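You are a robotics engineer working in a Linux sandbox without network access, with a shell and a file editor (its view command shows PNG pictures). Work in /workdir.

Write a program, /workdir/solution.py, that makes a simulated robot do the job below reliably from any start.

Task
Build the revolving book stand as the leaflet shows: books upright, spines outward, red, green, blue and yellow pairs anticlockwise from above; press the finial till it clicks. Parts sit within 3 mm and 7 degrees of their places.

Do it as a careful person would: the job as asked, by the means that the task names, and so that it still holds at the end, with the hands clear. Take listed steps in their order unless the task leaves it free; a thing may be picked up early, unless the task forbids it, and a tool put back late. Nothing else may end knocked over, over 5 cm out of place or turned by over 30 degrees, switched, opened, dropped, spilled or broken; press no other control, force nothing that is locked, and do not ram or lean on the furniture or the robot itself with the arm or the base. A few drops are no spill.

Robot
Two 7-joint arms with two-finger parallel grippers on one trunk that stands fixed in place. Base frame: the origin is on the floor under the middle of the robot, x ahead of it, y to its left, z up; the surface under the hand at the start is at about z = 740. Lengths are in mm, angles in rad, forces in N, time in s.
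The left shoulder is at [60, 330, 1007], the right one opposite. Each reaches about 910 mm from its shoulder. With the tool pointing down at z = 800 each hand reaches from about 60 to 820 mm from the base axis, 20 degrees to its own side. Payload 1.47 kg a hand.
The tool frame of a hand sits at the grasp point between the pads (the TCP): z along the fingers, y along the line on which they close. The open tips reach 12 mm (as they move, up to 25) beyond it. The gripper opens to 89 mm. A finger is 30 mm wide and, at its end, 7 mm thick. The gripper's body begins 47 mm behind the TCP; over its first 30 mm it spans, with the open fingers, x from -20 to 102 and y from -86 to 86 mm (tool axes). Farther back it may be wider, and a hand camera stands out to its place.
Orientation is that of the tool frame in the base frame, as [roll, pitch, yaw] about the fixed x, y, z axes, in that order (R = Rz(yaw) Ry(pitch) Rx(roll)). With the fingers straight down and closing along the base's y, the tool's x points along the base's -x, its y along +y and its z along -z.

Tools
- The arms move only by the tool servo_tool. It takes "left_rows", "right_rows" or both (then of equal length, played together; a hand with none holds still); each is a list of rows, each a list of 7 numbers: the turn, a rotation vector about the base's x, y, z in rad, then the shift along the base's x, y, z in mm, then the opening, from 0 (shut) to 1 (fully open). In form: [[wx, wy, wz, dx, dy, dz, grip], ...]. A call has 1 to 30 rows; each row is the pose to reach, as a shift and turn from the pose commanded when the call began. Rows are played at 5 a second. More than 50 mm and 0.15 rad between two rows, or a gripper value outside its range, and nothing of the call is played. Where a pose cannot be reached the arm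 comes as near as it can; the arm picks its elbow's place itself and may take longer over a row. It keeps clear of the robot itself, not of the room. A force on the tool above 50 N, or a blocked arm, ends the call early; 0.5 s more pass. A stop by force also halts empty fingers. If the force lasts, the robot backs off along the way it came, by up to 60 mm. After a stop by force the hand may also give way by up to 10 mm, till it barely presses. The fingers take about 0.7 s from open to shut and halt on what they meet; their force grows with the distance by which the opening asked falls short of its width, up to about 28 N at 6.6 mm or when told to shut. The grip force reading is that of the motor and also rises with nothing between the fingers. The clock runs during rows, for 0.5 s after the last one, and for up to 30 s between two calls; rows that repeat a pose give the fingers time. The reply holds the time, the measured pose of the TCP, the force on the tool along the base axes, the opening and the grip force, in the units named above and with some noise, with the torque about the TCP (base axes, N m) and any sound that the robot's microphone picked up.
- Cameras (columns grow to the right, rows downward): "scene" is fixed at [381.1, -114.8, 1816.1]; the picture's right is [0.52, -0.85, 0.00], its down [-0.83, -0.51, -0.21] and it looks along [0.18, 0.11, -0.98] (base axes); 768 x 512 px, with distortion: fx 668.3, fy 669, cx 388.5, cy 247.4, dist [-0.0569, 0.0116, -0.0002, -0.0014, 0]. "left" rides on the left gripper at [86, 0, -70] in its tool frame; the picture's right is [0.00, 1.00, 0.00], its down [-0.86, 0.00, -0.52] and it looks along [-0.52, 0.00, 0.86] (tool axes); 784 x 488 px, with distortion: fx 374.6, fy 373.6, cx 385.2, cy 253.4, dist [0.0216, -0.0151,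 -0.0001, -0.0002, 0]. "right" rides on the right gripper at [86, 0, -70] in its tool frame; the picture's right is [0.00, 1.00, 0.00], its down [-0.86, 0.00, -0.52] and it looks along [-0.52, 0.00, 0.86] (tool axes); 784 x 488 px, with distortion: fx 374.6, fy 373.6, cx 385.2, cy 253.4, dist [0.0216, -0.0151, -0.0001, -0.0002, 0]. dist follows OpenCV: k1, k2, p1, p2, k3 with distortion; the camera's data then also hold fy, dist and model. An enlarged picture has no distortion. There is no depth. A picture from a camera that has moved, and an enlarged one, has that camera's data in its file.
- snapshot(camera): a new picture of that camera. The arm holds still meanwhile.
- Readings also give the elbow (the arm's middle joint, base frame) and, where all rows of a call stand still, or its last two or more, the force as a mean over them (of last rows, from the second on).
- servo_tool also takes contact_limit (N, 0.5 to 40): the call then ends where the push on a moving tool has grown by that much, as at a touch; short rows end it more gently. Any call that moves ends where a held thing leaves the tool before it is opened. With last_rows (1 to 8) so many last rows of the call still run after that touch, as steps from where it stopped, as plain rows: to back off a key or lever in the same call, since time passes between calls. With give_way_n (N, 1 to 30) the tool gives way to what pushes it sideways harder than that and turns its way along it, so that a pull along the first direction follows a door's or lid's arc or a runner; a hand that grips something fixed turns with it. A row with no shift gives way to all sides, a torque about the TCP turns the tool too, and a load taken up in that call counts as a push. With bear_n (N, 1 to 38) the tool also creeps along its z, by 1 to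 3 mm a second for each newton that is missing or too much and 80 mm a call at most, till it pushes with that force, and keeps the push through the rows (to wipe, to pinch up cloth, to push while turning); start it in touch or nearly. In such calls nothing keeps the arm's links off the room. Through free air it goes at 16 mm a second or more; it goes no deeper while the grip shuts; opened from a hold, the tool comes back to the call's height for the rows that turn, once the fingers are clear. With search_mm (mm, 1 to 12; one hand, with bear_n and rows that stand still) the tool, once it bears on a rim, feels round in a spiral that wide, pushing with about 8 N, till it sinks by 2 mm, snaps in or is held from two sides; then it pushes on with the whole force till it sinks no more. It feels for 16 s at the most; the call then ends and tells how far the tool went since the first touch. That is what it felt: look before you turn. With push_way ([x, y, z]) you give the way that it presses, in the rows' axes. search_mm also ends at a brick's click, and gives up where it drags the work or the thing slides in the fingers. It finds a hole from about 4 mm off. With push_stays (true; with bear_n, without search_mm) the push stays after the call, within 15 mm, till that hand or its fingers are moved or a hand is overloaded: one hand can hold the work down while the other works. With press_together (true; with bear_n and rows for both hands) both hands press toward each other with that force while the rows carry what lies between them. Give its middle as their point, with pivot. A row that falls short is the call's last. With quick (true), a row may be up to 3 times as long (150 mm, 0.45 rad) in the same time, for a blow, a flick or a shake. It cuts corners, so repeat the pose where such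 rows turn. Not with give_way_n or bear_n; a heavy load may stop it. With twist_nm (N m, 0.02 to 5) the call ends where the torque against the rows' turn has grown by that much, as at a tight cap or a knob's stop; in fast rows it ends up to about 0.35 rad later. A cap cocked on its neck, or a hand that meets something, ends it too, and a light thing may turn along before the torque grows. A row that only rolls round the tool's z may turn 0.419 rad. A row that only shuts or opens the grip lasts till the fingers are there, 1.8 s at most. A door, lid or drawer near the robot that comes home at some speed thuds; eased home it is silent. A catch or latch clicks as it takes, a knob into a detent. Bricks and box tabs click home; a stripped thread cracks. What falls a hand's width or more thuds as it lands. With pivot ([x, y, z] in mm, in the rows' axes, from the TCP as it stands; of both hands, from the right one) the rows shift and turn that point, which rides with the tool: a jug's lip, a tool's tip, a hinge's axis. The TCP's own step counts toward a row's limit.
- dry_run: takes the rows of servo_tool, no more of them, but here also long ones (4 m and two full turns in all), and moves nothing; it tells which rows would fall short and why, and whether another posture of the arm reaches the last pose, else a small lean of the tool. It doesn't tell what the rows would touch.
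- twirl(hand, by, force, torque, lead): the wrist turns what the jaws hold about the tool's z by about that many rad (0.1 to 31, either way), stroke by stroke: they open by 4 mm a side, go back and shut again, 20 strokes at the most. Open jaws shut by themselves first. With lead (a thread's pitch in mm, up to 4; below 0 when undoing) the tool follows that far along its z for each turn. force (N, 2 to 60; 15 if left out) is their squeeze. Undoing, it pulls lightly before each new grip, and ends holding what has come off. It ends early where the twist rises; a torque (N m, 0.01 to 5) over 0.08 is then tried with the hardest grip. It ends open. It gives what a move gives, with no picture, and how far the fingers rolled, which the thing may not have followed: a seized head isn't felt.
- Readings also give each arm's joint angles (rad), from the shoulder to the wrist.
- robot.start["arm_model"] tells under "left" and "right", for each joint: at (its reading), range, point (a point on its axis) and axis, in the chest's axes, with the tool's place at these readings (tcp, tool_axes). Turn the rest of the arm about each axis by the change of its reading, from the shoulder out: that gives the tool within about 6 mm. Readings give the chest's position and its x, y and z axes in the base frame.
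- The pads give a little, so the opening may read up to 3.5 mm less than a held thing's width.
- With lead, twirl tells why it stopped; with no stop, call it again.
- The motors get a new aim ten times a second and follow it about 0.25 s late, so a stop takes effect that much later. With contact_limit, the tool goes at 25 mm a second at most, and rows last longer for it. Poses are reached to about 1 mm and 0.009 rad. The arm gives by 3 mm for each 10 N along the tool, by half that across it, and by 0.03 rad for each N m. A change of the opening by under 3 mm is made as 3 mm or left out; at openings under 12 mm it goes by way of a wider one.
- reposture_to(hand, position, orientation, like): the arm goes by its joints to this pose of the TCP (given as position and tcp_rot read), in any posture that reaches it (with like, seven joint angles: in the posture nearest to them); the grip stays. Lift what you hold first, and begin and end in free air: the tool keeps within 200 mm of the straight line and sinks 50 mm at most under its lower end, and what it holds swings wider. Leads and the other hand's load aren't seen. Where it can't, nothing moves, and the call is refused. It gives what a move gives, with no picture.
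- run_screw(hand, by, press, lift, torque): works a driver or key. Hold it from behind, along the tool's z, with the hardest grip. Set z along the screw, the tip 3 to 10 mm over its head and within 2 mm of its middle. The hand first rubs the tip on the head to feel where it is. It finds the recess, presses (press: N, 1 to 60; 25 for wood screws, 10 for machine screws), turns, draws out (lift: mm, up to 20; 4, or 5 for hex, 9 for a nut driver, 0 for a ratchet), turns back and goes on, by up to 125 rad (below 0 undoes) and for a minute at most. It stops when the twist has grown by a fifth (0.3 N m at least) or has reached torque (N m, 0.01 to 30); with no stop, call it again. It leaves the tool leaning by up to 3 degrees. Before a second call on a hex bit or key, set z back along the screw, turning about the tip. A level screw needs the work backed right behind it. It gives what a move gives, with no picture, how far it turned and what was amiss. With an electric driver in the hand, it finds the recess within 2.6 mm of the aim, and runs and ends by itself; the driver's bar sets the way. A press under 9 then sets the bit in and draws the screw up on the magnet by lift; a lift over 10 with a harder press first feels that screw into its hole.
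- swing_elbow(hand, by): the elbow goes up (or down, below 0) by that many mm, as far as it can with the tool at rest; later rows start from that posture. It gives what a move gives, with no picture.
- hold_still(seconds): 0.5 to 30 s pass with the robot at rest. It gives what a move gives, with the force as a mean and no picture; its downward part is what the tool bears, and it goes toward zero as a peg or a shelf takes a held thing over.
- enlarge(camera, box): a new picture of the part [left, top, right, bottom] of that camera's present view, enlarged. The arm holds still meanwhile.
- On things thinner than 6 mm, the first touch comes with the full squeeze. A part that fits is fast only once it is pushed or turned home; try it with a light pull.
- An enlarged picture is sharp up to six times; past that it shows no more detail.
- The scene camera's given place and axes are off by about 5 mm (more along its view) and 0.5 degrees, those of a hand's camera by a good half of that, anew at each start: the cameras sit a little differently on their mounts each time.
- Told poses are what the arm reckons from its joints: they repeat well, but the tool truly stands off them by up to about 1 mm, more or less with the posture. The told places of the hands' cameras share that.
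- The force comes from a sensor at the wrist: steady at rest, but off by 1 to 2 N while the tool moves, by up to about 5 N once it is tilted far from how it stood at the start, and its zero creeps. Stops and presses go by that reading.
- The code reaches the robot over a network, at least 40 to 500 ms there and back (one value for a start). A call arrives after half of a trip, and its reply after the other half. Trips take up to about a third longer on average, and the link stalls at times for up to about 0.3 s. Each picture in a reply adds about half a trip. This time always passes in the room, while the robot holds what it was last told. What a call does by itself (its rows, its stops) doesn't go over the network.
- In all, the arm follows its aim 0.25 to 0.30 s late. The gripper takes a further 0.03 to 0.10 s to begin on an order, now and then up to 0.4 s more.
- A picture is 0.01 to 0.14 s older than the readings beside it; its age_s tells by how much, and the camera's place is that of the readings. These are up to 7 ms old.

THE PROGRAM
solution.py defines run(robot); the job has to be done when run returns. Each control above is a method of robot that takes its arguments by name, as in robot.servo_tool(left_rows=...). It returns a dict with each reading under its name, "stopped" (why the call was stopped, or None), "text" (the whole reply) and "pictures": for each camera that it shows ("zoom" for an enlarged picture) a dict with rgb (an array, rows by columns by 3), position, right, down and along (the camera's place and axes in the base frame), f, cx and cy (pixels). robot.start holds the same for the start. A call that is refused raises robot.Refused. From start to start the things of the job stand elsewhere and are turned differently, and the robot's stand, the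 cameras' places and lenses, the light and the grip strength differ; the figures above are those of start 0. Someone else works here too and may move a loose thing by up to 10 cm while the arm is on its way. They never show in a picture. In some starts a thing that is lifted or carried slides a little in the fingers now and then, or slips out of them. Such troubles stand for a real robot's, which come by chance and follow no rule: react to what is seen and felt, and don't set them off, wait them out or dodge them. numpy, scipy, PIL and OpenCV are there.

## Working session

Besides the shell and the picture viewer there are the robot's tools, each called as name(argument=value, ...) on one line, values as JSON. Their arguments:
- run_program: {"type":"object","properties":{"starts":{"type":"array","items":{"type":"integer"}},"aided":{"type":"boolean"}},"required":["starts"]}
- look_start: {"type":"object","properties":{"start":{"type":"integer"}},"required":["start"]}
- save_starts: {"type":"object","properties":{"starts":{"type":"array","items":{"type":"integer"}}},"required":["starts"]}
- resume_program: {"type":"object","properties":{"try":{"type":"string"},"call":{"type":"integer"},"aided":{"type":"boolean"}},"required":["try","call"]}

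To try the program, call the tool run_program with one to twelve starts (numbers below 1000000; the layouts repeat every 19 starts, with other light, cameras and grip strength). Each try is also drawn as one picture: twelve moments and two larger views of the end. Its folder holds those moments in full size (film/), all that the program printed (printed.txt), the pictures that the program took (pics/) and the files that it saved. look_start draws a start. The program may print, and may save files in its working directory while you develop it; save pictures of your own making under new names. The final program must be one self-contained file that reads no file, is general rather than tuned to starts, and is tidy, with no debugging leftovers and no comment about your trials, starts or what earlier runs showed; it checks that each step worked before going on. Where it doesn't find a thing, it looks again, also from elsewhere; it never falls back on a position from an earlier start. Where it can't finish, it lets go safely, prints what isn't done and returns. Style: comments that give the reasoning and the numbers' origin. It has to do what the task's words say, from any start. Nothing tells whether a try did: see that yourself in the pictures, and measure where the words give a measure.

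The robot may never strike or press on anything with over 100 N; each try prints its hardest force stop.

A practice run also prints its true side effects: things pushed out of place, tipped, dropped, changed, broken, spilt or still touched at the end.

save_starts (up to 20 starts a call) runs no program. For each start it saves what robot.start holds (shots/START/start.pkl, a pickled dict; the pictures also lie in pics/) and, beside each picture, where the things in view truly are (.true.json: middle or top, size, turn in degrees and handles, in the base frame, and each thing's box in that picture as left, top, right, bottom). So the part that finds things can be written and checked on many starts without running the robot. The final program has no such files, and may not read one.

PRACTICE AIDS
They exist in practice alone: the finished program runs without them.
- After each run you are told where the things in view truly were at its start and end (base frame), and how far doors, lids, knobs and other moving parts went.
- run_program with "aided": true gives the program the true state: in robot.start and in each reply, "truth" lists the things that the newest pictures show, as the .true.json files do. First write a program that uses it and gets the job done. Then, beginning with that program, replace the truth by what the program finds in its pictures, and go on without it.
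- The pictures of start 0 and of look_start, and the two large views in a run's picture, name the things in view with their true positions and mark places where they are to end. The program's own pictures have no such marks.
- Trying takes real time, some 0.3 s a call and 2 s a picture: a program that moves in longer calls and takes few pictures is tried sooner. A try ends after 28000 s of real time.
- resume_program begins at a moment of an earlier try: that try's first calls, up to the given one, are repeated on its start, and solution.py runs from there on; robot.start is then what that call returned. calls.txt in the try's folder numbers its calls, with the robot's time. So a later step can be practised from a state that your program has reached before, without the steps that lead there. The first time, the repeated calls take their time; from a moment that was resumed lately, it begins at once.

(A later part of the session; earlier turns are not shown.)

```bash
cd /workdir && cat src/40_job.py
```

```text
# ---------------------------------------------------------------------------------------------
# The leaflet's steps.
# ---------------------------------------------------------------------------------------------

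ATTEMPTS = 12


def next_offset(misses, offset, pushed, pitch):
    """Where to aim after a miss. A tapered lead-in pushes the load toward its hole, so such a push
    is followed, twice at most. Else the aims spread outward evenly, as a sunflower's seeds lie."""
    if 0.5 < norm(pushed[:2]) < 2 and misses % 3:
        return offset + 1.5 * at_height(pushed, 0)
    return pitch * np.sqrt(misses) * turn_z(2.4 * misses)[:, 0]


class Job(Bench):
    """Each step starts from what is seen to be there, so it can be repeated after a mishap."""

    def __init__(self, robot):
        super().__init__(robot)
        self.flaws = {}
        # A picture with nothing usable in it may only fail deep in the arithmetic.
        self.troubles = Trouble, robot.Refused, ValueError, IndexError, cv2.error

    def steps(self):
        left, right = self.left, self.right
        # Side 2 faces the robot, as the red pair faces the reader in the leaflet.
        books = [(f"{cover} book {number + 1}", cover, seat)
                 for side, cover in enumerate(PAIRS) for number, seat in enumerate(BOOK_SEATS[(side + 2) % 4])]
        return [("looking the kit over", left, self.look_over),
                ("the foot", left, self.site_foot),
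                ("the bearing ring", left, self.fit_ring),
                ("the lower deck", left, self.fit_lower_deck),
                ("setting up the right camera", right, self.set_up_right),
                *[(f"partition {side + 1}", left, partial(self.fit_partition, side)) for side in range(4)],
                *[(f"post {side + 1}", right, partial(self.fit_post, side)) for side in range(4)],
                *[(book[0], right, partial(self.fit_book, *book)) for book in books],
                ("checking the posts", right, self.check_posts),
                *[(f"checking {book[0]}", right, partial(self.fit_book, *book)) for book in reversed(books)],
                *[(f"checking partition {side + 1}", left, partial(self.right_partition, side)) for side in range(4)],
                ("the top deck", left, self.fit_top_deck),
                ("the finial", left, self.fit_finial)]

    def work(self, steps):
        for done, step in enumerate(steps):
            if not self.attempt(*step):
                print("Not done:", ", ".join(name for name, _, _ in steps[done:]))
                break
        for flaw in self.flaws.values():
            print("Not right:", flaw)
        for hand in (self.left, self.right):
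            for action in (self.free, self.let_go, self.park):
                try:
                    action(hand)
                except self.troubles as trouble:
                    print(f"clearing the {hand.side} hand: {trouble}")

    def attempt(self, name, hand, step):
        """Does a step; after any trouble it frees the hand, looks afresh and tries again."""
        self.hints, self.tried, self.doubted = [], [], []
        place = None
        for attempt in range(ATTEMPTS):
            idle = None
            try:
                if attempt and self.table:
                    self.recover(hand, place, attempt)
                self.use(hand)
                idle = hand.aim
                step()
                return True
            except self.troubles as trouble:
                print(f"{name}, attempt {attempt + 1}: {trouble}")
                self.tried += [self.trying] if self.trying else []
                self.trying = None
                if not attempt or idle not in (None, hand.aim):
                    place = self.working.pose.p
        return False

    def recover(self, hand, place, attempt):
        """Looks where the trouble arose, and over ever more of the table while a part is missing."""
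        self.free(self.working)
        self.use(hand)
        self.look_round(hand, place, attempt)
        for looker in (hand, self.left if hand is self.right else self.right):
            if self.lacks(hand):
                self.survey(looker, attempt)

    def free(self, hand):
        """Puts a load back where it came from. After a slip the fingers may have shut on the spindle."""
        if hand.thing:
            self.set_down(hand, hand.thing.home)
        elif hand.opening > hand.asked_opening + 3:
            hand.set_opening(hand.opening + 9)

    def let_go(self, hand):
        """The last resort: lowers a load where it is until it rests."""
        if hand.thing:
            hand.lower(TABLE)
            hand.release()

    def wanted(self, shape, cover=None, ease=lambda thing: 0):
        """A loose part of a kind: one that has fallen beside the stand, where it may be in the way,
        or else the easiest."""
        found = self.loose_ones(shape, cover)
        if not found:
            raise Trouble(f"no {Thing(shape, None, cover)} is in sight")
        return max(found, key=lambda thing: (norm((thing.middle - self.spindle)[:2]) < 150, ease(thing)))

    def arrived(self, shape, goal, cover=None, within=(3, 3, 4)):
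        """A loose part that is at its place already, as when it slipped on the last stretch."""
        self.hints.append(Thing(shape, goal))
        return next((thing for thing in self.loose_ones(shape, cover) if thing.pose.R[2, 2] > 0.995
                     and (abs(goal.inverse()(thing.pose.p)) < within).all()), None)

    def leave(self, hand, goal):
        """Lets go, and looks whether the part sits within 3 mm of its place."""
        thing = hand.thing
        hand.release()
        hand.rise(CROSSING + 30 * (thing.shape is TOP_DECK))
        thing.pose = goal
        for aside, least in ((0, SEEN), (45, FAINT)):
            if aside:
                hand.go(hand.beside(hand.aim, aside))
            fit = self.fit(thing, [hand.look(thing.cloud)], 0.5, 0.5, 0.015, 0.015)
            if fit.support > least and norm(fit.pose.p - goal.p) < 3:
                thing.pose = fit.pose
                return
        raise Trouble(f"the {thing} does not sit in its place")

    def build_in(self, thing, seat=None):
        self.loose.remove(thing)
        self.built.append(thing)
        thing.seat = seat

    def look_over(self):
        for hand in (self.right, self.left):
            if not self.overviews[hand.side]:
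                self.survey(hand)
        self.loose = [thing for thing in self.loose if thing.shape in PARTS_OF["right"]]
        deck = spot_lower_deck(self.overviews["left"], self.table)
        self.calibrate_on(self.left, deck)
        self.loose.append(deck)
        self.review(self.left)

    def set_up_right(self):
        self.calibrate_on(self.right, self.deck)
        self.loose = [thing for thing in self.loose if thing.shape in PARTS_OF["left"]]
        # A part that has been overlooked could be knocked over on the way to its neighbour.
        for attempt in range(3):
            self.survey(self.right, attempt)
            if not self.lacks(self.right):
                break

    # ----- Parts that go over the spindle -----

    def site_foot(self):
        """The foot stays where it is if both arms reach all round it, nothing tall is near and it
        does not hem the finial in; else it goes to the nearest bare spot where that holds."""
        foot = self.wanted(FOOT)
        places, bare = self.spots(foot)
        places = np.vstack([foot.pose.p, places[bare > 76]])
        tall = self.obstacles(foot)
        lack = (np.maximum(135 - distances(places, tall[tall[:, 2] > DECK_SEAT + 8]), 0)
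                + np.maximum(distances(places, SHOULDER["left"][None]) - 610, 0)
                + np.maximum(distances(places, SHOULDER["right"][None]) - 540, 0))
        for finial in self.loose_ones(FINIAL):
            if not self.rate_grasps(self.left, any_grasps(finial), self.obstacles(finial), 3):
                lack += np.maximum(115 - distances(places, finial.middle[None]), 0)
        best = np.argmin(lack + 0.02 * distances(places, places[:1]) + 5 * (np.arange(len(places)) > 0))
        if best:
            hand = self.fetcher(self.left, foot)
            self.take(hand, foot)
            self.set_down(hand, upright(places[best], foot.pose.yaw))
            for ring in self.loose_ones(RING):
                if norm(ring.pose.p - places[0]) < 30:
                    ring.pose = ring.pose.shifted(places[best] - places[0])

    def see_foot(self, hand, yaw, aside):
        """Finds the spindle, with the load held so far aside as not to hide the foot."""
        foot = self.wanted(FOOT)
        hand.travel(hand.beside(hand.holding_at(upright(at_height(self.spindle, CROSSING), yaw)), aside))
        fit = self.fit(foot, [hand.look(foot.cloud)], 2.5, 0, 0, 0, upright(self.spindle))
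        if fit.support < SEEN:
            self.loose.remove(foot)
            raise Trouble("the foot is not where it was")
        foot.pose = fit.pose

    def thread(self, hand, yaw, z):
        """Lowers the load over the spindle, whose tip is a lead-in of 2 mm, to the height z."""
        thing, offset = hand.thing, np.zeros(3)
        hand.travel(hand.holding_at(upright(at_height(self.spindle, SPINDLE_TOP + 18), yaw)))
        for count in range(12):
            if count % 3 == 0:
                self.see_load(hand)
                if thing.shape is FINIAL:
                    self.see_deck(hand)
            hand.settle(upright(at_height(self.spindle + offset, SPINDLE_TOP + 2.5), yaw))
            before = thing.pose.p
            if self.put(hand, z, 5):
                return
            offset = next_offset(count + 1, offset, thing.pose.p - before, 1.0)
            hand.go(hand.aim.shifted(UP * (SPINDLE_TOP + 8 - thing.pose.p[2])), speed=60)
        raise Trouble(f"the {thing} does not go down the spindle")

    def fit_ring(self):
        self.site_foot()
        hand, height = self.left, TABLE + FOOT_HEIGHT
        if not self.arrived(RING, upright(at_height(self.spindle, height)), within=6):
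            ring = self.wanted(RING)
            self.take(hand, ring)
            self.see_foot(hand, ring.pose.yaw, 0)
            # The spindle nears the palm 68 mm down; from there the ring slides the rest by itself.
            self.thread(hand, ring.pose.yaw, SPINDLE_TOP - 66)
            self.leave(hand, upright(at_height(self.spindle, height)))

    def fit_lower_deck(self):
        hand, foot, deck = self.left, self.wanted(FOOT), self.wanted(LOWER_DECK)
        if not self.arrived(LOWER_DECK, upright(at_height(self.spindle, DECK_SEAT))):
            self.fit_ring()
            # The stand would cover, or bar the gripper from, a finial that lies close by.
            finial = self.wanted(FINIAL)
            if norm((finial.middle - self.spindle)[:2]) < 175:
                self.take(hand, finial, any_grasps)
                self.set_aside(hand)
            self.take(hand, deck)
            self.see_foot(hand, 0.0, 175)
            self.thread(hand, 0.0, DECK_SEAT)
            self.leave(hand, upright(at_height(self.spindle, DECK_SEAT)))
        self.deck = deck
        self.loose = [thing for thing in self.loose if thing.shape not in (FOOT, RING, LOWER_DECK)]
        self.built = [foot, Thing(RING, foot.pose.shifted(UP * FOOT_HEIGHT)), deck]

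    def fit_top_deck(self):
        hand, top = self.left, self.wanted(TOP_DECK)
        if not self.arrived(TOP_DECK, upright(at_height(self.spindle, TOP_SEAT), self.deck.pose.yaw)):
            # The top deck will hide the stand, so this hand measures it beforehand.
            hand.travel(tool_pose(at_height(self.spindle, 980), hand.bearing(self.spindle)), opening=FULL_OPENING)
            self.see_deck(hand)
            self.take(hand, top)
            yaw = top.pose.yaw + wrap(self.deck.pose.yaw - top.pose.yaw, PI / 2)
            self.thread(hand, yaw, TOP_SEAT)
            self.leave(hand, upright(at_height(self.spindle, TOP_SEAT), yaw))
        for thing in self.built:
            thing.seat = top.pose.inverse() @ thing.pose
        self.build_in(top)
        self.deck = top

    def fit_finial(self):
        hand, goal = self.left, upright(at_height(self.spindle, FINIAL_SEAT))
        if any(finial.top < SPINDLE_TOP + 8 for finial in self.loose_ones(FINIAL)) or not self.see_finial(hand, goal):
            self.take(hand, self.wanted(FINIAL))
            hand.clicked = False
            # A tilted hand clears the top deck only across the middle of a side.
            yaws = self.deck.pose.yaw - heading_of(hand.holding_at(goal)) + np.arange(4) * PI / 2
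            self.thread(hand, self.easiest(hand, [upright(goal.p + UP * 20, yaw) for yaw in yaws]).yaw, SPINDLE_TOP - 7)
            hand.release(50)
            if not self.see_finial(hand, goal):
                raise Trouble("the finial is not on the spindle")
        self.press_finial(hand)
        if not (hand.clicked and self.see_finial(hand, goal)):
            raise Trouble("the finial has not clicked home")

    def see_finial(self, hand, goal):
        """Goes above the spindle; True if the finial stands on it."""
        hand.rise(SPINDLE_TOP + 45)
        hand.travel(tool_pose(at_height(goal.p, SPINDLE_TOP + 70), hand.bearing(goal.p)), opening=50)
        return best_fit(FINIAL, goal, [hand.look(goal(FINIAL.cloud))], np.array([1, 1, 2, 0.02, 0.02, 0])).support > 0.6

    def press_finial(self, hand):
        """Presses with the shut fingertips, about 4 N harder at each step, until the click is heard.
        The arm bends sideways under the push, so it is steered not to drag the stand along."""
        hand.set_opening(0)
        above, idle = hand.aim, hand.force
        hand.feel(above.shifted(-UP * 18), 25, 4)
        hand.feel(above.shifted(-UP * 32), 7, 4)
        for _ in range(16):
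            push = hand.force - idle
            if hand.clicked or push[2] > 37:
                break
            hand.play(hand.leg(hand.aim, hand.aim.shifted(at_height(0.15 * push, -2)), 4))
        hand.go(above, speed=60)

    # ----- Parts that stand on the lower deck -----

    def see_deck(self, hand):
        view = hand.look(self.deck.cloud)
        if not self.see_stand([view]):
            raise Trouble("the stand is not where it was")
        return view

    def easiest(self, hand, goals):
        """Of like goals the one with room for the hand, the camera outward and the wrist at ease."""
        points, rated = self.obstacles(hand.thing), []
        for goal in goals:
            tool, outward = hand.holding_at(goal), at_height(goal.p - self.spindle, 0)
            rated.append((min(hand.room(points, tool, hand.grasp.opening), 10) - 0.3 * hand.strain(tool)
                          - tool.R[2, 2] * tool.R[:, 0] @ outward / (norm(outward) + 1), tool))
        return hand.best_of(rated, 5) @ hand.held

    def carry(self, hand, goal):
        """Brings the load above its place on the deck. It goes low and round the stand, on the side
        away from the table's edge, so as not to be carried over the work."""
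        end = hand.lifted(hand.holding_at(goal), POST_TIPS + 12)
        start, goal = (complex(*(pose.p - self.spindle)[:2]) for pose in (hand.aim, end))
        if abs(start) < 160 or max(hand.aim.R[2, 2], end.R[2, 2]) > -0.99:
            return hand.travel(end)
        tops = [thing.top for thing in self.others(hand.thing, *self.built)]
        hand.rise(max([TRAY + 70] + tops + [TRAY + shape.size[2] for shape, _ in self.missing()]) + 14)
        first, last = np.angle(start), np.angle(goal)
        if abs(last - first) > 3.4 and abs(last) > 2.4:
            last = first + wrap(last - first)
        # The way meets and leaves a circle of 160 mm round the spindle along its tangents.
        last = np.clip(first, last - 0.9, last + 0.9)
        first += np.clip(last - first, *np.arccos(160 / abs(start)) * np.array([-1, 1]))
        via = [at_height(self.spindle + 160 * turn_z(angle)[:, 0], hand.aim.p[2])
               for angle in np.linspace(first, last, 8)]
        high = Pose(at_height(via[-1], max(end.p[2], hand.aim.p[2])), end.R)
        hand.go(high, via)
        hand.ease()
        hand.go(end)

    def plug(self, hand, shape, seat, turns, within):
        """Sets a partition or post into its 9 mm deep socket. Sliding it about would only turn the
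        deck along, so after a miss it is lifted and tried again a little to one side."""
        thing = self.arrived(shape, self.deck.pose @ seat)
        if not thing:
            thing = self.wanted(shape)
            self.take(hand, thing)
            seat = self.deck.pose.inverse() @ self.easiest(
                hand, [self.deck.pose @ seat @ upright([0, 0, 0], 2 * PI * k / turns) for k in range(turns)])
            self.carry(hand, self.deck.pose @ seat)
            self.see_load(hand)
            self.see_deck(hand)
            offset, pitch = np.zeros(3), 0.33 if hand.aim.R[2, 2] < -0.99 else 0.8
            for count in range(24):
                if count % 3 == 0:
                    hand.go(hand.holding_at(self.deck.pose @ seat.shifted(at_height(0.1 * seat.p, 26))), speed=120)
                    self.see_load(hand)
                    self.see_deck(hand)
                goal = self.deck.pose @ seat
                hand.settle(goal.shifted(UP * 11 + offset), within)
                before = thing.pose.p
                if self.put(hand, goal.p[2], 7 if count else 4):
                    break
                offset = next_offset(count + 1, offset, thing.pose.p - before, pitch)
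                hand.go(hand.aim.shifted(UP * (goal.p[2] + 12 - thing.pose.p[2])))
            else:
                raise Trouble(f"the {thing} does not go into the deck")
            self.leave(hand, goal)
        self.build_in(thing, seat)

    def fit_partition(self, side):
        self.plug(self.left, PARTITION, PARTITION_SEATS[side], 2, 0.35)

    def right_partition(self, side):
        """A partition has so much play in its slot that a jolt can leave its top 6 mm off, and its
        middle nearly 3. The fingers, closed almost onto it, set it up again. It may rock over to
        either side once more, so each try aims a little further against the lean."""
        hand, name = self.left, f"partition {side + 1}"
        thing = [thing for thing in self.built if thing.shape is PARTITION][side]
        heading, beyond = min((0, PI), key=lambda heading: hand.strain(top_grasp(thing, heading))), 0
        for _ in range(9):
            hand.travel(hand.lifted(top_grasp(thing, heading)), opening=26)
            view = self.see_deck(hand)
            fit = max((self.fit(thing, [view], 0.4, 0.3, 0.008, 0.01, nudged(thing.pose, [0, 0, 0, lean, 0, 0], 4.5 * UP))
                       for lean in (0, -0.07, 0.07)), key=lambda fit: fit.support)
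            off = (thing.pose.inverse() @ fit.pose)(PARTITION.size * UP)[1]
            if fit.support > SEEN and abs(off) < 2:
                return
            beyond -= 0.7 * np.sign(off)
            # The tips stay 3 mm above the books.
            if hand.feel(top_grasp(thing, heading, higher=19).shifted(beyond * thing.pose.R[:, 1]), 25, 4):
                raise Trouble(f"the fingers met something on their way to {name}")
            hand.set_opening(6.5)
            hand.set_opening(26)
        self.flaws[name] = f"{name} was not seen to stand upright"

    def fit_post(self, side):
        if not self.built_at(POST, POST_SEATS[side]):
            self.plug(self.right, POST, POST_SEATS[side], 16, 0.6)

    def refit_posts(self):
        for side in range(4):
            self.fit_post(side)

    def check_posts(self):
        self.look_round(self.right, self.spindle)
        self.refit_posts()

    def fit_book(self, name, cover, seat):
        """Brings a book to its seat; if one is there already, sees that it has not been disturbed."""
        hand = self.right
        if self.loose_ones(POST):
            self.refit_posts()
        for book in self.built_at(BOOK, seat):
            self.built.remove(book)
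            self.loose.append(book)
        book = self.arrived(BOOK, self.deck.pose @ seat @ Pose([12, 0, 0]), cover, (20, 5, 4))
        if not book or book.pose.angle_to(self.deck.pose @ seat) > 0.25:
            book = self.wanted(BOOK, cover, lambda book: max(
                [-99] + [worth for worth, _ in self.rate_grasps(hand, book_grasps(book), self.obstacles(book))]))
            self.take(hand, book)
            self.shelve(hand, seat @ Pose([BOOK_OUT, 0, 0]))
        off = self.push_book(hand, book, seat)
        self.flaws.pop(name, None)
        if norm(off.p) > 3 or abs(off.yaw) > np.radians(7):
            self.flaws[name] = f"{name} stands {norm(off.p):.1f} mm and {abs(np.degrees(off.yaw)):.0f} degrees off"
        self.build_in(book, seat @ off)

    def shelve(self, hand, seat):
        """Stands the book in the hand on the deck. It comes down leaning 2 degrees outward, onto the
        deck's edge, so that it settles inward when let go and cannot rock off."""
        self.hints.append(Thing(BOOK, self.deck.pose @ seat))
        seat = nudged(seat, [0, 0, 0, 0, 0.035, 0], BOOK.middle)
        self.carry(hand, self.deck.pose @ seat)
        self.see_load(hand)
        self.see_deck(hand)
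        hand.settle(self.deck.pose @ seat.shifted(UP * 92), 1.0)
        if hand.feel(hand.holding_at(self.deck.pose @ seat.shifted(UP * 16)), 25, 4):
            raise Trouble(f"the {hand.thing} met something on its way down")
        self.see_load(hand)
        self.see_deck(hand)
        goal = self.deck.pose @ seat
        for _ in range(4):
            hand.settle(goal.shifted(UP * 5))
            hand.lower(goal.p[2], 3)
            # A book that has sagged in the fingers meanwhile leans the wrong way.
            self.see_load(hand)
            if hand.thing.pose.p[2] < goal.p[2] + 3 and hand.thing.pose.angle_to(goal) < 0.035:
                hand.release(30)
                return hand.go(hand.aim.shifted(goal.R[:, 0] * 8 + UP * 22), speed=60)
        raise Trouble(f"the {hand.thing} does not go down onto the deck")

    def see_book(self, hand, book, seat):
        """How a book on the deck stands against its seat."""
        was = self.deck.pose.inverse() @ book.pose
        view = self.see_deck(hand)
        guess = self.deck.pose @ upright(at_height(was.p, PLATE), was.yaw)
        fit = self.fit(book, [view], 1.2, 0.2, 0.004, 0.03, guess)
        if fit.support < 0.65:
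            fit = max(fit, self.fit(book, [view], 4, 0.2, 0.004, 0.06, guess), key=lambda fit: fit.support)
        if fit.support < SEEN:
            raise Trouble(f"the {book} does not stand on the deck")
        book.pose = fit.pose
        if spine_evidence(book, [view], self.others(book)) < -0.4:
            book.pose = book.pose @ BOOK_REVERSED
            raise Trouble(f"the {book} stands with its spine inward")
        if label_is_low(book, [view], self.others(book)):
            book.turn_by([PI, 0, 0])
            raise Trouble(f"the {book} stands on its head")
        return (self.deck.pose @ seat).inverse() @ book.pose

    def push_book(self, hand, book, seat):
        """Pushes a book home by its spine, 14 mm above the deck so that it cannot tip. The sides
        of the two fingertips, a little apart, keep it square. Returns how it then stands."""
        opening = 12.0
        tips = tool_pose([25, 0, 14], 0.0, -0.14) @ Pose([15, 0, -tip_reach(opening)])
        hand.travel(hand.lifted(self.deck.pose @ seat @ tips), opening=opening)
        off = self.see_book(hand, book, seat)
        for _ in range(4):
            if off.p[0] < 1.5:
                break
            # The spine follows about half of the tips' sideways travel. A book that needs much
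            # steering is pushed halfway, and looked at again.
            goal, aside = self.deck.pose @ seat, off([25, 0, 0])[1]
            out = 12 if off.p[0] > 17 and (abs(aside) > 0.9 or abs(off.yaw) > 0.017) else 0.5
            start = goal @ Pose([off.p[0] + 4, aside, 0]) @ tips
            hand.go(hand.lifted(start, POST_TIPS))
            if hand.feel(start, 25, 5):
                raise Trouble(f"the fingers met something on their way to the {book}")
            hand.feel(goal @ Pose([out, aside - np.clip(1.8 * aside, -4, 4), 0]) @ tips, 15, 6)
            book.pose = goal @ Pose([goal.inverse()((hand.pose @ tips.inverse()).p)[0], 0, 0])
            hand.go(hand.aim.shifted(goal.R[:, 0] * 8), speed=60)
            hand.rise()
            off = self.see_book(hand, book, seat)
        if off.p[0] > 3:
            raise Trouble(f"the {book} does not go home")
        return off


def run(robot):
    job = Job(robot)
    job.work(job.steps())
```

```bash
cd /workdir && cat src/14_view.py && cat dev/off.py dev/go.sh dev/mk.sh dev/ed.py
```

```text
# ---------------------------------------------------------------------------------------------
# Pictures, and fitting a shape's edges to them.
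# ---------------------------------------------------------------------------------------------

# Ranges of hue (degrees) and saturation, and the least brightness, sampled from the kit. Wood loses its
# colour in glare; only its brightness then tells pale wood from the grey tray, and walnut from the brown.
COLOURS = {
    "wood": [(14, 33, 0.33, 1, 25)], "walnut": [(10, 36, 0.46, 1, 12), (14, 33, 0.33, 1, 105)],
    "pale": [(31, 64, 0.25, 0.6, 80), (31, 64, 0.1, 0.6, 200)],
    "brass": [(33, 60, 0.55, 1, 30)], "white": [(-40, 320, 0, 0.24, 175)],
    "grey": [(-40, 320, 0, 0.12, 40), (0, 75, 0, 0.24, 40)], "felt": [(75, 195, 0.05, 0.42, 12)],
    "red": [(-30, 13, 0.36, 1, 35)], "green": [(85, 170, 0.38, 1, 25)], "blue": [(200, 255, 0.3, 1, 25)],
    "yellow": [(38, 66, 0.42, 1, 60)]}
PAIRS = ("red", "green", "blue", "yellow")
FELT_TINT = np.array([0.833, 1.0, 0.85])


def camera_pose(picture):
    u, _, v = np.linalg.svd(np.array([picture[axis] for axis in ("right", "down", "along")], float).T)
    return Pose(picture["position"], u @ v)


class View:
    """One picture of a hand camera, freed of lens distortion."""

    def __init__(self, picture, hand):
        self.hand, self.tool = hand, hand.pose
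        self.fingers = finger_boxes(hand.opening)
        self.load = [hand.thing.at(hand.thing.pose)] if hand.thing else []
        # The camera's data count from a pixel's corner, OpenCV from its middle.
        self.K = np.array([[picture["f"], 0, picture["cx"] - 0.5],
                           [0, picture.get("fy", picture["f"]), picture["cy"] - 0.5], [0, 0, 1]])
        self.rgb = np.ascontiguousarray(picture["rgb"], np.uint8)
        self.size = self.rgb.shape[1::-1]
        if picture.get("dist") is not None:
            maps = cv2.initUndistortRectifyMap(self.K, np.array(picture["dist"], float), None, self.K,
                                               self.size, cv2.CV_32FC1)
            self.rgb = cv2.remap(self.rgb, *maps, cv2.INTER_CUBIC, borderMode=cv2.BORDER_REPLICATE)
        self.smooth = cv2.GaussianBlur(self.rgb.astype(np.float32), (0, 0), 0.9)
        self.told = camera_pose(picture)
        self.masks = {}

    @property
    def camera(self):
        return self.told @ self.hand.mount

    def project(self, points):
        q = self.camera.inverse()(np.atleast_2d(points)) @ self.K.T
        return q[:, :2] / np.maximum(q[:, 2:], 1.0)

    def sees(self, points, screens=()):
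        """Which points lie in the picture, hidden neither by the fingers nor by other things."""
        pixels = self.project(points)
        seen = (pixels > 3).all(1) & (pixels < np.subtract(self.size, 4)).all(1)
        for pose, boxes in [(self.tool, self.fingers)] + [(t.pose, t.shape.boxes) for t in screens]:
            back = pose.inverse()
            seen &= ~behind_boxes(back(points), back(self.camera.p), boxes)
        return seen

    def clear_of(self, screens):
        """Where the picture shows neither the fingers nor these things."""
        mask, camera = np.ones(self.size[::-1], np.uint8), self.camera
        for pose, boxes in [(self.tool, self.fingers)] + [(t.pose, t.shape.boxes) for t in screens]:
            for low, high in boxes:
                points = pose(box_points((np.add(low, -3), np.add(high, 3)), 60))
                points = points[camera.inverse()(points)[:, 2] > 20]
                if len(points):
                    cv2.fillConvexPoly(mask, cv2.convexHull(self.project(points).astype(np.int32)), 0)
        return mask.astype(np.float32)

    def felt_balance(self):
        """Channel gains that give the table's felt its usual tint, undoing the colour cast."""
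        r, g, b = self.smooth.transpose(2, 0, 1)
        felt = np.median(self.smooth[(g > 1.06 * r) & (g > b) & (g < 1.7 * r)], axis=0)
        return np.clip(np.nan_to_num(FELT_TINT * felt[1] / felt, nan=1.0), 0.8, 1.25)

    def mask(self, name):
        if name not in self.masks:
            self.masks[name] = self.segment(name)
        return self.masks[name]

    def segment(self, name):
        """Where the picture shows a colour; "dark" is a hole or slot in wood. "paper" is no mask
        but the log of the weakest channel, in which paper outshines any cover in the same light."""
        if name == "paper":
            return np.log(self.smooth.min(2) + 10)
        if name == "dark":
            red = self.smooth[..., 0]
            around = cv2.morphologyEx(red, cv2.MORPH_CLOSE, np.ones((25, 25), np.uint8))
            return (red < 0.5 * around).astype(np.float32)
        balanced = (self.smooth * self.hand.balance).astype(np.float32)
        hue, saturation, value = cv2.split(cv2.cvtColor(balanced, cv2.COLOR_RGB2HSV))
        hue = (hue + 40) % 360 - 40
        if name == "felt":
            # Paper can take on the felt's tint, but is far lighter.
            value[self.smooth.min(2) > 160] = 0
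        return np.float32(np.any([(hue >= h0) & (hue <= h1) & (saturation >= s0) & (saturation <= s1)
                                  & (value >= darkest) for h0, h1, s0, s1, darkest in COLOURS[name]], axis=0))

    def shows(self, name, points, screens=()):
        """The colour mask at those points that are in sight."""
        u, v = np.round(self.project(points)[self.sees(points, screens)]).astype(int).T
        return self.mask(name)[v, u]

    def edges_across(self, pixels, normals, reach):
        """Offsets and strengths (0 to 1) of the six clearest edges along each normal."""
        steps = np.arange(-reach - 1, reach + 1.01, 0.5)
        along = np.c_[normals[:, 1], -normals[:, 0]]
        lanes = []
        for aside in (-1.5, 0, 1.5):
            at = ((pixels + aside * along)[:, None] + steps[:, None] * normals[:, None]).astype(np.float32)
            lanes.append(cv2.remap(self.smooth, at[..., 0], at[..., 1], cv2.INTER_CUBIC,
                                   borderMode=cv2.BORDER_REPLICATE))
        mean = sum(lanes) / 3
        slope = np.linalg.norm(mean[:, 2:] - mean[:, :-2], axis=2)
        askew = np.linalg.norm(lanes[2] - lanes[0], axis=2)[:, 2:-2] / 3
        before, here, after = slope[:, :-2], slope[:, 1:-1], slope[:, 2:]
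        # Grain alone gives slopes of about 2 grey levels a pixel; edges that run askew count less.
        clear = np.maximum(here - 1.5 * askew - 1.5, 0) * (here >= before) * (here > after)
        offsets = steps[2:-2] + 0.25 * (before - after) / np.minimum(before - 2 * here + after, -1e-3)
        best = np.argsort(-clear, axis=1)[:, :6]
        clear = np.take_along_axis(clear, best, 1)
        return np.take_along_axis(offsets, best, 1) * (clear > 0), clear / (clear + 4)


class Edges:
    """A shape's outline laid over one picture, with the picture's edges near each sample."""

    def __init__(self, shape, pose, view, spread=0, about=(0, 0, 0), screens=()):
        samples = shape.outline(pose.inverse()(view.camera.p))
        screens = [*screens, *(load for load in view.load if load.shape.name != shape.name)]
        samples = samples[view.sees(pose(samples[:, :3]), screens)]
        self.view, self.points, self.directions = view, samples[:, :3], samples[:, 3:]
        self.pixels = view.project(pose(self.points))
        along = view.project(pose(self.points + 0.05 * self.directions)) - self.pixels
        self.normals = np.c_[-along[:, 1], along[:, 0]] / (np.hypot(*along.T)[:, None] + 1e-12)
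        self.jacobian = np.stack([self.shift(nudged(pose, 1e-3 * axis, about)) * 1e3
                                  for axis in np.eye(6)], axis=1)
        # An edge is good to about 0.7 pixels, and the models to about 0.2 mm.
        self.blur = np.full(len(samples), np.hypot(0.7, 0.2 * view.K[0, 0] / norm(pose.p - view.camera.p)))
        self.offsets = self.strengths = np.zeros((0, 6))
        if len(samples):
            reach = np.linalg.norm(self.jacobian * spread, axis=1).max() * 2.5 + 7 * self.blur[0]
            self.offsets, self.strengths = view.edges_across(self.pixels, self.normals, min(int(reach), 120))

    def evidence(self):
        """How many samples lie on a strong edge. Faint edges are everywhere, and count little."""
        return (self.strengths ** 2 / (1 + (self.offsets / (2.5 * self.blur[:, None])) ** 2)).max(1).sum()

    def traced(self):
        """The samples that have a clear edge within about a millimetre, each moved exactly onto it."""
        worth = self.strengths / (1 + (self.offsets / (5 * self.blur[:, None])) ** 2)
        across, by = self.jacobian[:, :3], self.offsets[np.arange(len(worth)), worth.argmax(1)]
        moved = self.points + across * (by / ((across ** 2).sum(1) + 1e-9))[:, None]
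        return np.c_[moved, self.directions][worth.max(1) > 0.4]

    def shift(self, pose):
        return ((self.view.project(pose(self.points)) - self.pixels) * self.normals).sum(1)


class Fit:
    """The pose near `guess` at which a shape's outline lies best on the pictures' edges.

    `spread` tells how far off the guess may be (three shifts, three turns, in the shape's axes).
    A cloud of trial poses that shrinks round the best one gets past stray edges; least squares
    then finish. `met` tells which samples of the visible outline lie on an edge, and `support`
    their share: under 0.35 where the thing is not, 0.45 to 0.98 where it is."""

    DICE = np.random.default_rng(0)

    def __init__(self, shape, guess, views, spread, about=(0, 0, 0), screens=(), start=np.zeros(6)):
        spread, about = np.maximum(spread, 1e-6), np.array(about, float)
        self.step, self.support, self.stretch = start.copy(), 0.0, 0.0
        self.pose = nudged(guess, self.step, about)
        for share, slack in [(1, 1), (0.6, 1), (0.35, 1), (0.2, 1), (0.1, 1), (0, 3), (0, 2), (0, 1), (0, 1)]:
            self.edges = [Edges(shape, self.pose, view, share * spread, about, screens) for view in views]
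            J, blur, offsets, strengths = (np.concatenate([getattr(e, name) for e in self.edges])
                                           for name in ("jacobian", "blur", "offsets", "strengths"))
            if len(J) < 4:
                return
            if share:
                trials = np.vstack([np.zeros(6), self.DICE.normal(size=(500, 6))]) * share * spread
                width = np.hypot(blur, 0.3 * share * np.linalg.norm(J * spread, axis=1))
                moved = (trials @ J.T / width).astype(np.float32)
                near = np.zeros_like(moved)
                for offset, strength in zip(np.float32(offsets.T / width), np.float32(strengths.T)):
                    near = np.maximum(near, strength / (1 + (moved - offset) ** 2))
                self.step += trials[np.argmax(near.mean(1) - 0.002 * (((self.step + trials) / spread) ** 2).sum(1))]
            else:
                weights = strengths / (1 + (offsets / (slack * blur[:, None])) ** 2) ** 2
                self.matched = offsets[np.arange(len(J)), weights.argmax(1)]
                self.weight = weights.max(1) / blur ** 2
                normal = J.T @ (J * self.weight[:, None]) + np.diag(spread ** -2.0)
                self.step += np.linalg.solve(normal, J.T @ (self.weight * self.matched) - self.step / spread ** 2)
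            self.pose = nudged(guess, self.step, about)
        self.met = ((abs(offsets) < 1.5 * blur[:, None]) & (strengths > 0.25)).any(1)
        self.support, self.stretch = float(self.met.sum() / max(len(J), 25)), ((self.step / spread) ** 2).sum()


def best_fit(shape, guess, views, spread, about=(0, 0, 0), screens=()):
    """A fit can settle on a parallel edge, so a doubtful one is tried again from where it ended."""
    best = Fit(shape, guess, views, spread, about, screens)
    for _ in range(3):
        if best.support > 0.9:
            break
        best = max(best, Fit(shape, guess, views, spread, about, screens, best.step), key=lambda f: f.support)
    return best


def calibrate(hand, fits, level):
    """Finds how the camera sits on its mount: only with the right mount do views of the deck
    from several headings and places agree. Returns the deck's pose and the misfit in pixels."""
    deck = upright(at_height(np.mean([fit.pose.p for fit in fits], axis=0), level), fits[0].pose.yaw)

    def misses(x):
        hand.mount = nudged(Pose(), x[:6])
        return np.concatenate([(fit.edges[0].shift(nudged(deck, x[6:])) - fit.matched) * np.sqrt(fit.weight)
                               for fit in fits])

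    # The mount is told to 3 mm and 0.3 degrees; the deck lies level at a known height.
    spread = np.array([3, 3, 3, 0.005, 0.005, 0.005, 9, 9, 0.05, 0.001, 0.001, 0.1])
    x = np.zeros(12)
    for _ in range(4):
        miss = misses(x)
        J = np.stack([(misses(x + 1e-4 * axis) - miss) * 1e4 for axis in np.eye(12)], axis=1)
        x -= np.linalg.solve(J.T @ J + np.diag(spread ** -2.0), J.T @ miss + x / spread ** 2)
    return nudged(deck, x[6:]), float(np.sqrt(np.mean(misses(x) ** 2)))
import sys,pickle,glob,time; sys.path.insert(0,'/workdir/dev')
from sol import *; from mont import mont
np.set_printoptions(precision=2,suppress=True,linewidth=170)
CAM=Pose([86,0,-70],np.array([[0,1,0],[-np.cos(.5431),0,-np.sin(.5431)],[-np.sin(.5431),0,np.cos(.5431)]]).T)
class FH:
    def __init__(s): s.mount=Pose(); s.balance=np.ones(3); s.opening=0; s.pose=Pose(); s.thing=None
def mkview(pic,h=None,opening=0):
    h=h or FH(); h.opening=opening; v=View(pic,h); v.tool=v.told@CAM.inverse(); return v
def overlay(v,items,k=1,crop=None):
    img=cv2.resize(v.rgb,None,fx=k,fy=k,interpolation=cv2.INTER_CUBIC); U=[]
    for shape,pose in items:
        X=pose(shape.outline(pose.inverse()(v.camera.p))[:,:3]); X=X[v.sees(X)]
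        for u in v.project(X):
            U.append(u); cv2.circle(img,tuple(np.round(((u+.5)*k-.5)*16).astype(int).tolist()),12,(255,0,255),-1,cv2.LINE_AA,4)
    if crop and U:
        c=((np.min(U,0)+np.max(U,0))/2*k).astype(int); x,y=np.clip(c-crop//2,0,np.array(img.shape[1::-1])-crop); img=img[y:y+crop,x:x+crop]
    return img
def score(samples,pose,views,sig=0.2):
    """mean edge strength near samples (callable eye->samples)"""
    tot=[]
    for v in views:
        class S: outline=staticmethod(samples)
        e=Edges(S,pose,v,np.zeros(6),np.zeros(3),())
        w=np.hypot(.6,sig*v.K[0,0]/norm(pose.p-v.camera.p))
        if len(e.points): tot.append((e.strengths/(1+(e.offsets/w)**2)).max(1))
    return np.concatenate(tot).mean()
import sol
SH={s.name:s for s in vars(sol).values() if isinstance(s,Shape)}
class Dump:
    def __init__(s,run):
        s.dir=glob.glob('/workdir/runs/'+(run if 'start' in run else run+'_*'))[0]
        d=pickle.load(open(s.dir+'/dump.pkl','rb')); s.views,s.fits=d['views'],d['fits']; s.h={}; s.d=d
        for k in d['mount']: s.h[k]=FH(); s.h[k].mount=Pose(*d['mount'][k]); s.h[k].balance=d['balance'][k]; s.h[k].side=k
    def view(s,i):
        e=s.views[i]; h=s.h[e['side']]; h.pose=Pose(*e['tool']); h.opening=e['opening']; h.thing=e.get('load') and Thing(SH[e['load'][0]],Pose(*e['load'][1:]))
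        return View(dict(e['pic'],rgb=cv2.imdecode(e['jpg'],1)),h)
    def args(s,k):
        f=s.fits[k]
        return dict(shape=SH[f['shape']],guess=Pose(*f['guess']),views=[s.view(i) for i in f['views']],spread=f['spread'],about=f['about'],screens=[Thing(SH[n],Pose(p,R)) for n,p,R in f['screens']])
def crop(v,shape,pose,size):
    X=pose(shape.outline(pose.inverse()(v.camera.p))[:,:3]); X=X[v.sees(X)]; U=v.project(X)
    if not len(U): return cv2.resize(v.rgb,(size,size))
    c=(U.min(0)+U.max(0))/2; k=size/((U.max(0)-U.min(0)).max()*1.15+10)
    img=cv2.warpAffine(v.rgb,np.array([[k,0,size/2-k*c[0]],[0,k,size/2-k*c[1]]]),(size,size),flags=cv2.INTER_CUBIC)
    for u in (U-c)*k+size/2: cv2.circle(img,tuple(np.round(u*16).astype(int).tolist()),12,(255,0,255),-1,cv2.LINE_AA,4)
    return img
def load_ck(path):
    import types,io
    m=types.ModuleType('_ck'); sys.modules['_ck']=m
    for c in (Job,Hand,View,Pose,Thing,Grasp,Table): setattr(m,c.__name__,c)
    def vset(s,d):
        s.__dict__.update(d); s.rgb=cv2.imdecode(d['rgb'],1); s.smooth=cv2.GaussianBlur(s.rgb.astype(np.float32),(0,0),0.9); s.masks={}
    View.__setstate__=vset
    S={s.name:s for s in (FOOT,RING,LOWER_DECK,TOP_DECK,PARTITION,POST,FINIAL,BOOK,LEAFLET,*TRAYS)}
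    class U(pickle.Unpickler):
        def persistent_load(s,i): return None if i=='robot' else S[i]
    return U(open(path,'rb')).load()[0]
#!/bin/bash
# go.sh [stop step name] [checkpoint file] : builds the logging version
cd /workdir; python3 - "$@" <<'Q'
import sys,base64,os
a=sys.argv[1:]+['','']
open('dev/_cfg.py','w').write('_SKIP=%r\n_STOP=%r\n_CK=%r\n'%(os.environ.get('SKIP','@'),a[0],base64.b64encode(open(a[1],'rb').read()).decode() if a[1] else ''))
Q
dev/mk.sh dev/_cfg.py dev/harness.py dev/drive.py
#!/bin/bash
# concatenates src/*.py (and any extra files) into solution.py
cd /workdir; python3 - "$@" <<'P'
import sys,glob
parts=[open(f).read().strip('\n') for f in sorted(glob.glob('src/*.py'))+sys.argv[1:]]
s='\n\n\n'.join(parts)+'\n'
compile(s,'solution.py','exec')
open('solution.py','w').write(s)
open('dev/sol.py','w').write('\n\n\n'.join(parts[:len(parts)-len(sys.argv)+1])+'\n')
P
def sub(f,a,b):
    f='/workdir/src/'+[x for x in __import__('os').listdir('/workdir/src') if x.startswith(str(f))][0]
    s=open(f).read(); assert s.count(a)==1,(f,a,s.count(a)); open(f,'w').write(s.replace(a,b))
def between(f,a,b,new):
    """replaces from a up to (not including) b; b=None: to the end"""
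    f='/workdir/src/'+[x for x in __import__('os').listdir('/workdir/src') if x.startswith(str(f))][0]
    s=open(f).read(); assert s.count(a)==1,(f,a,s.count(a)); i=s.index(a); j=s.index(b,i+1) if b else len(s)
    open(f,'w').write(s[:i]+new+s[j:])
```

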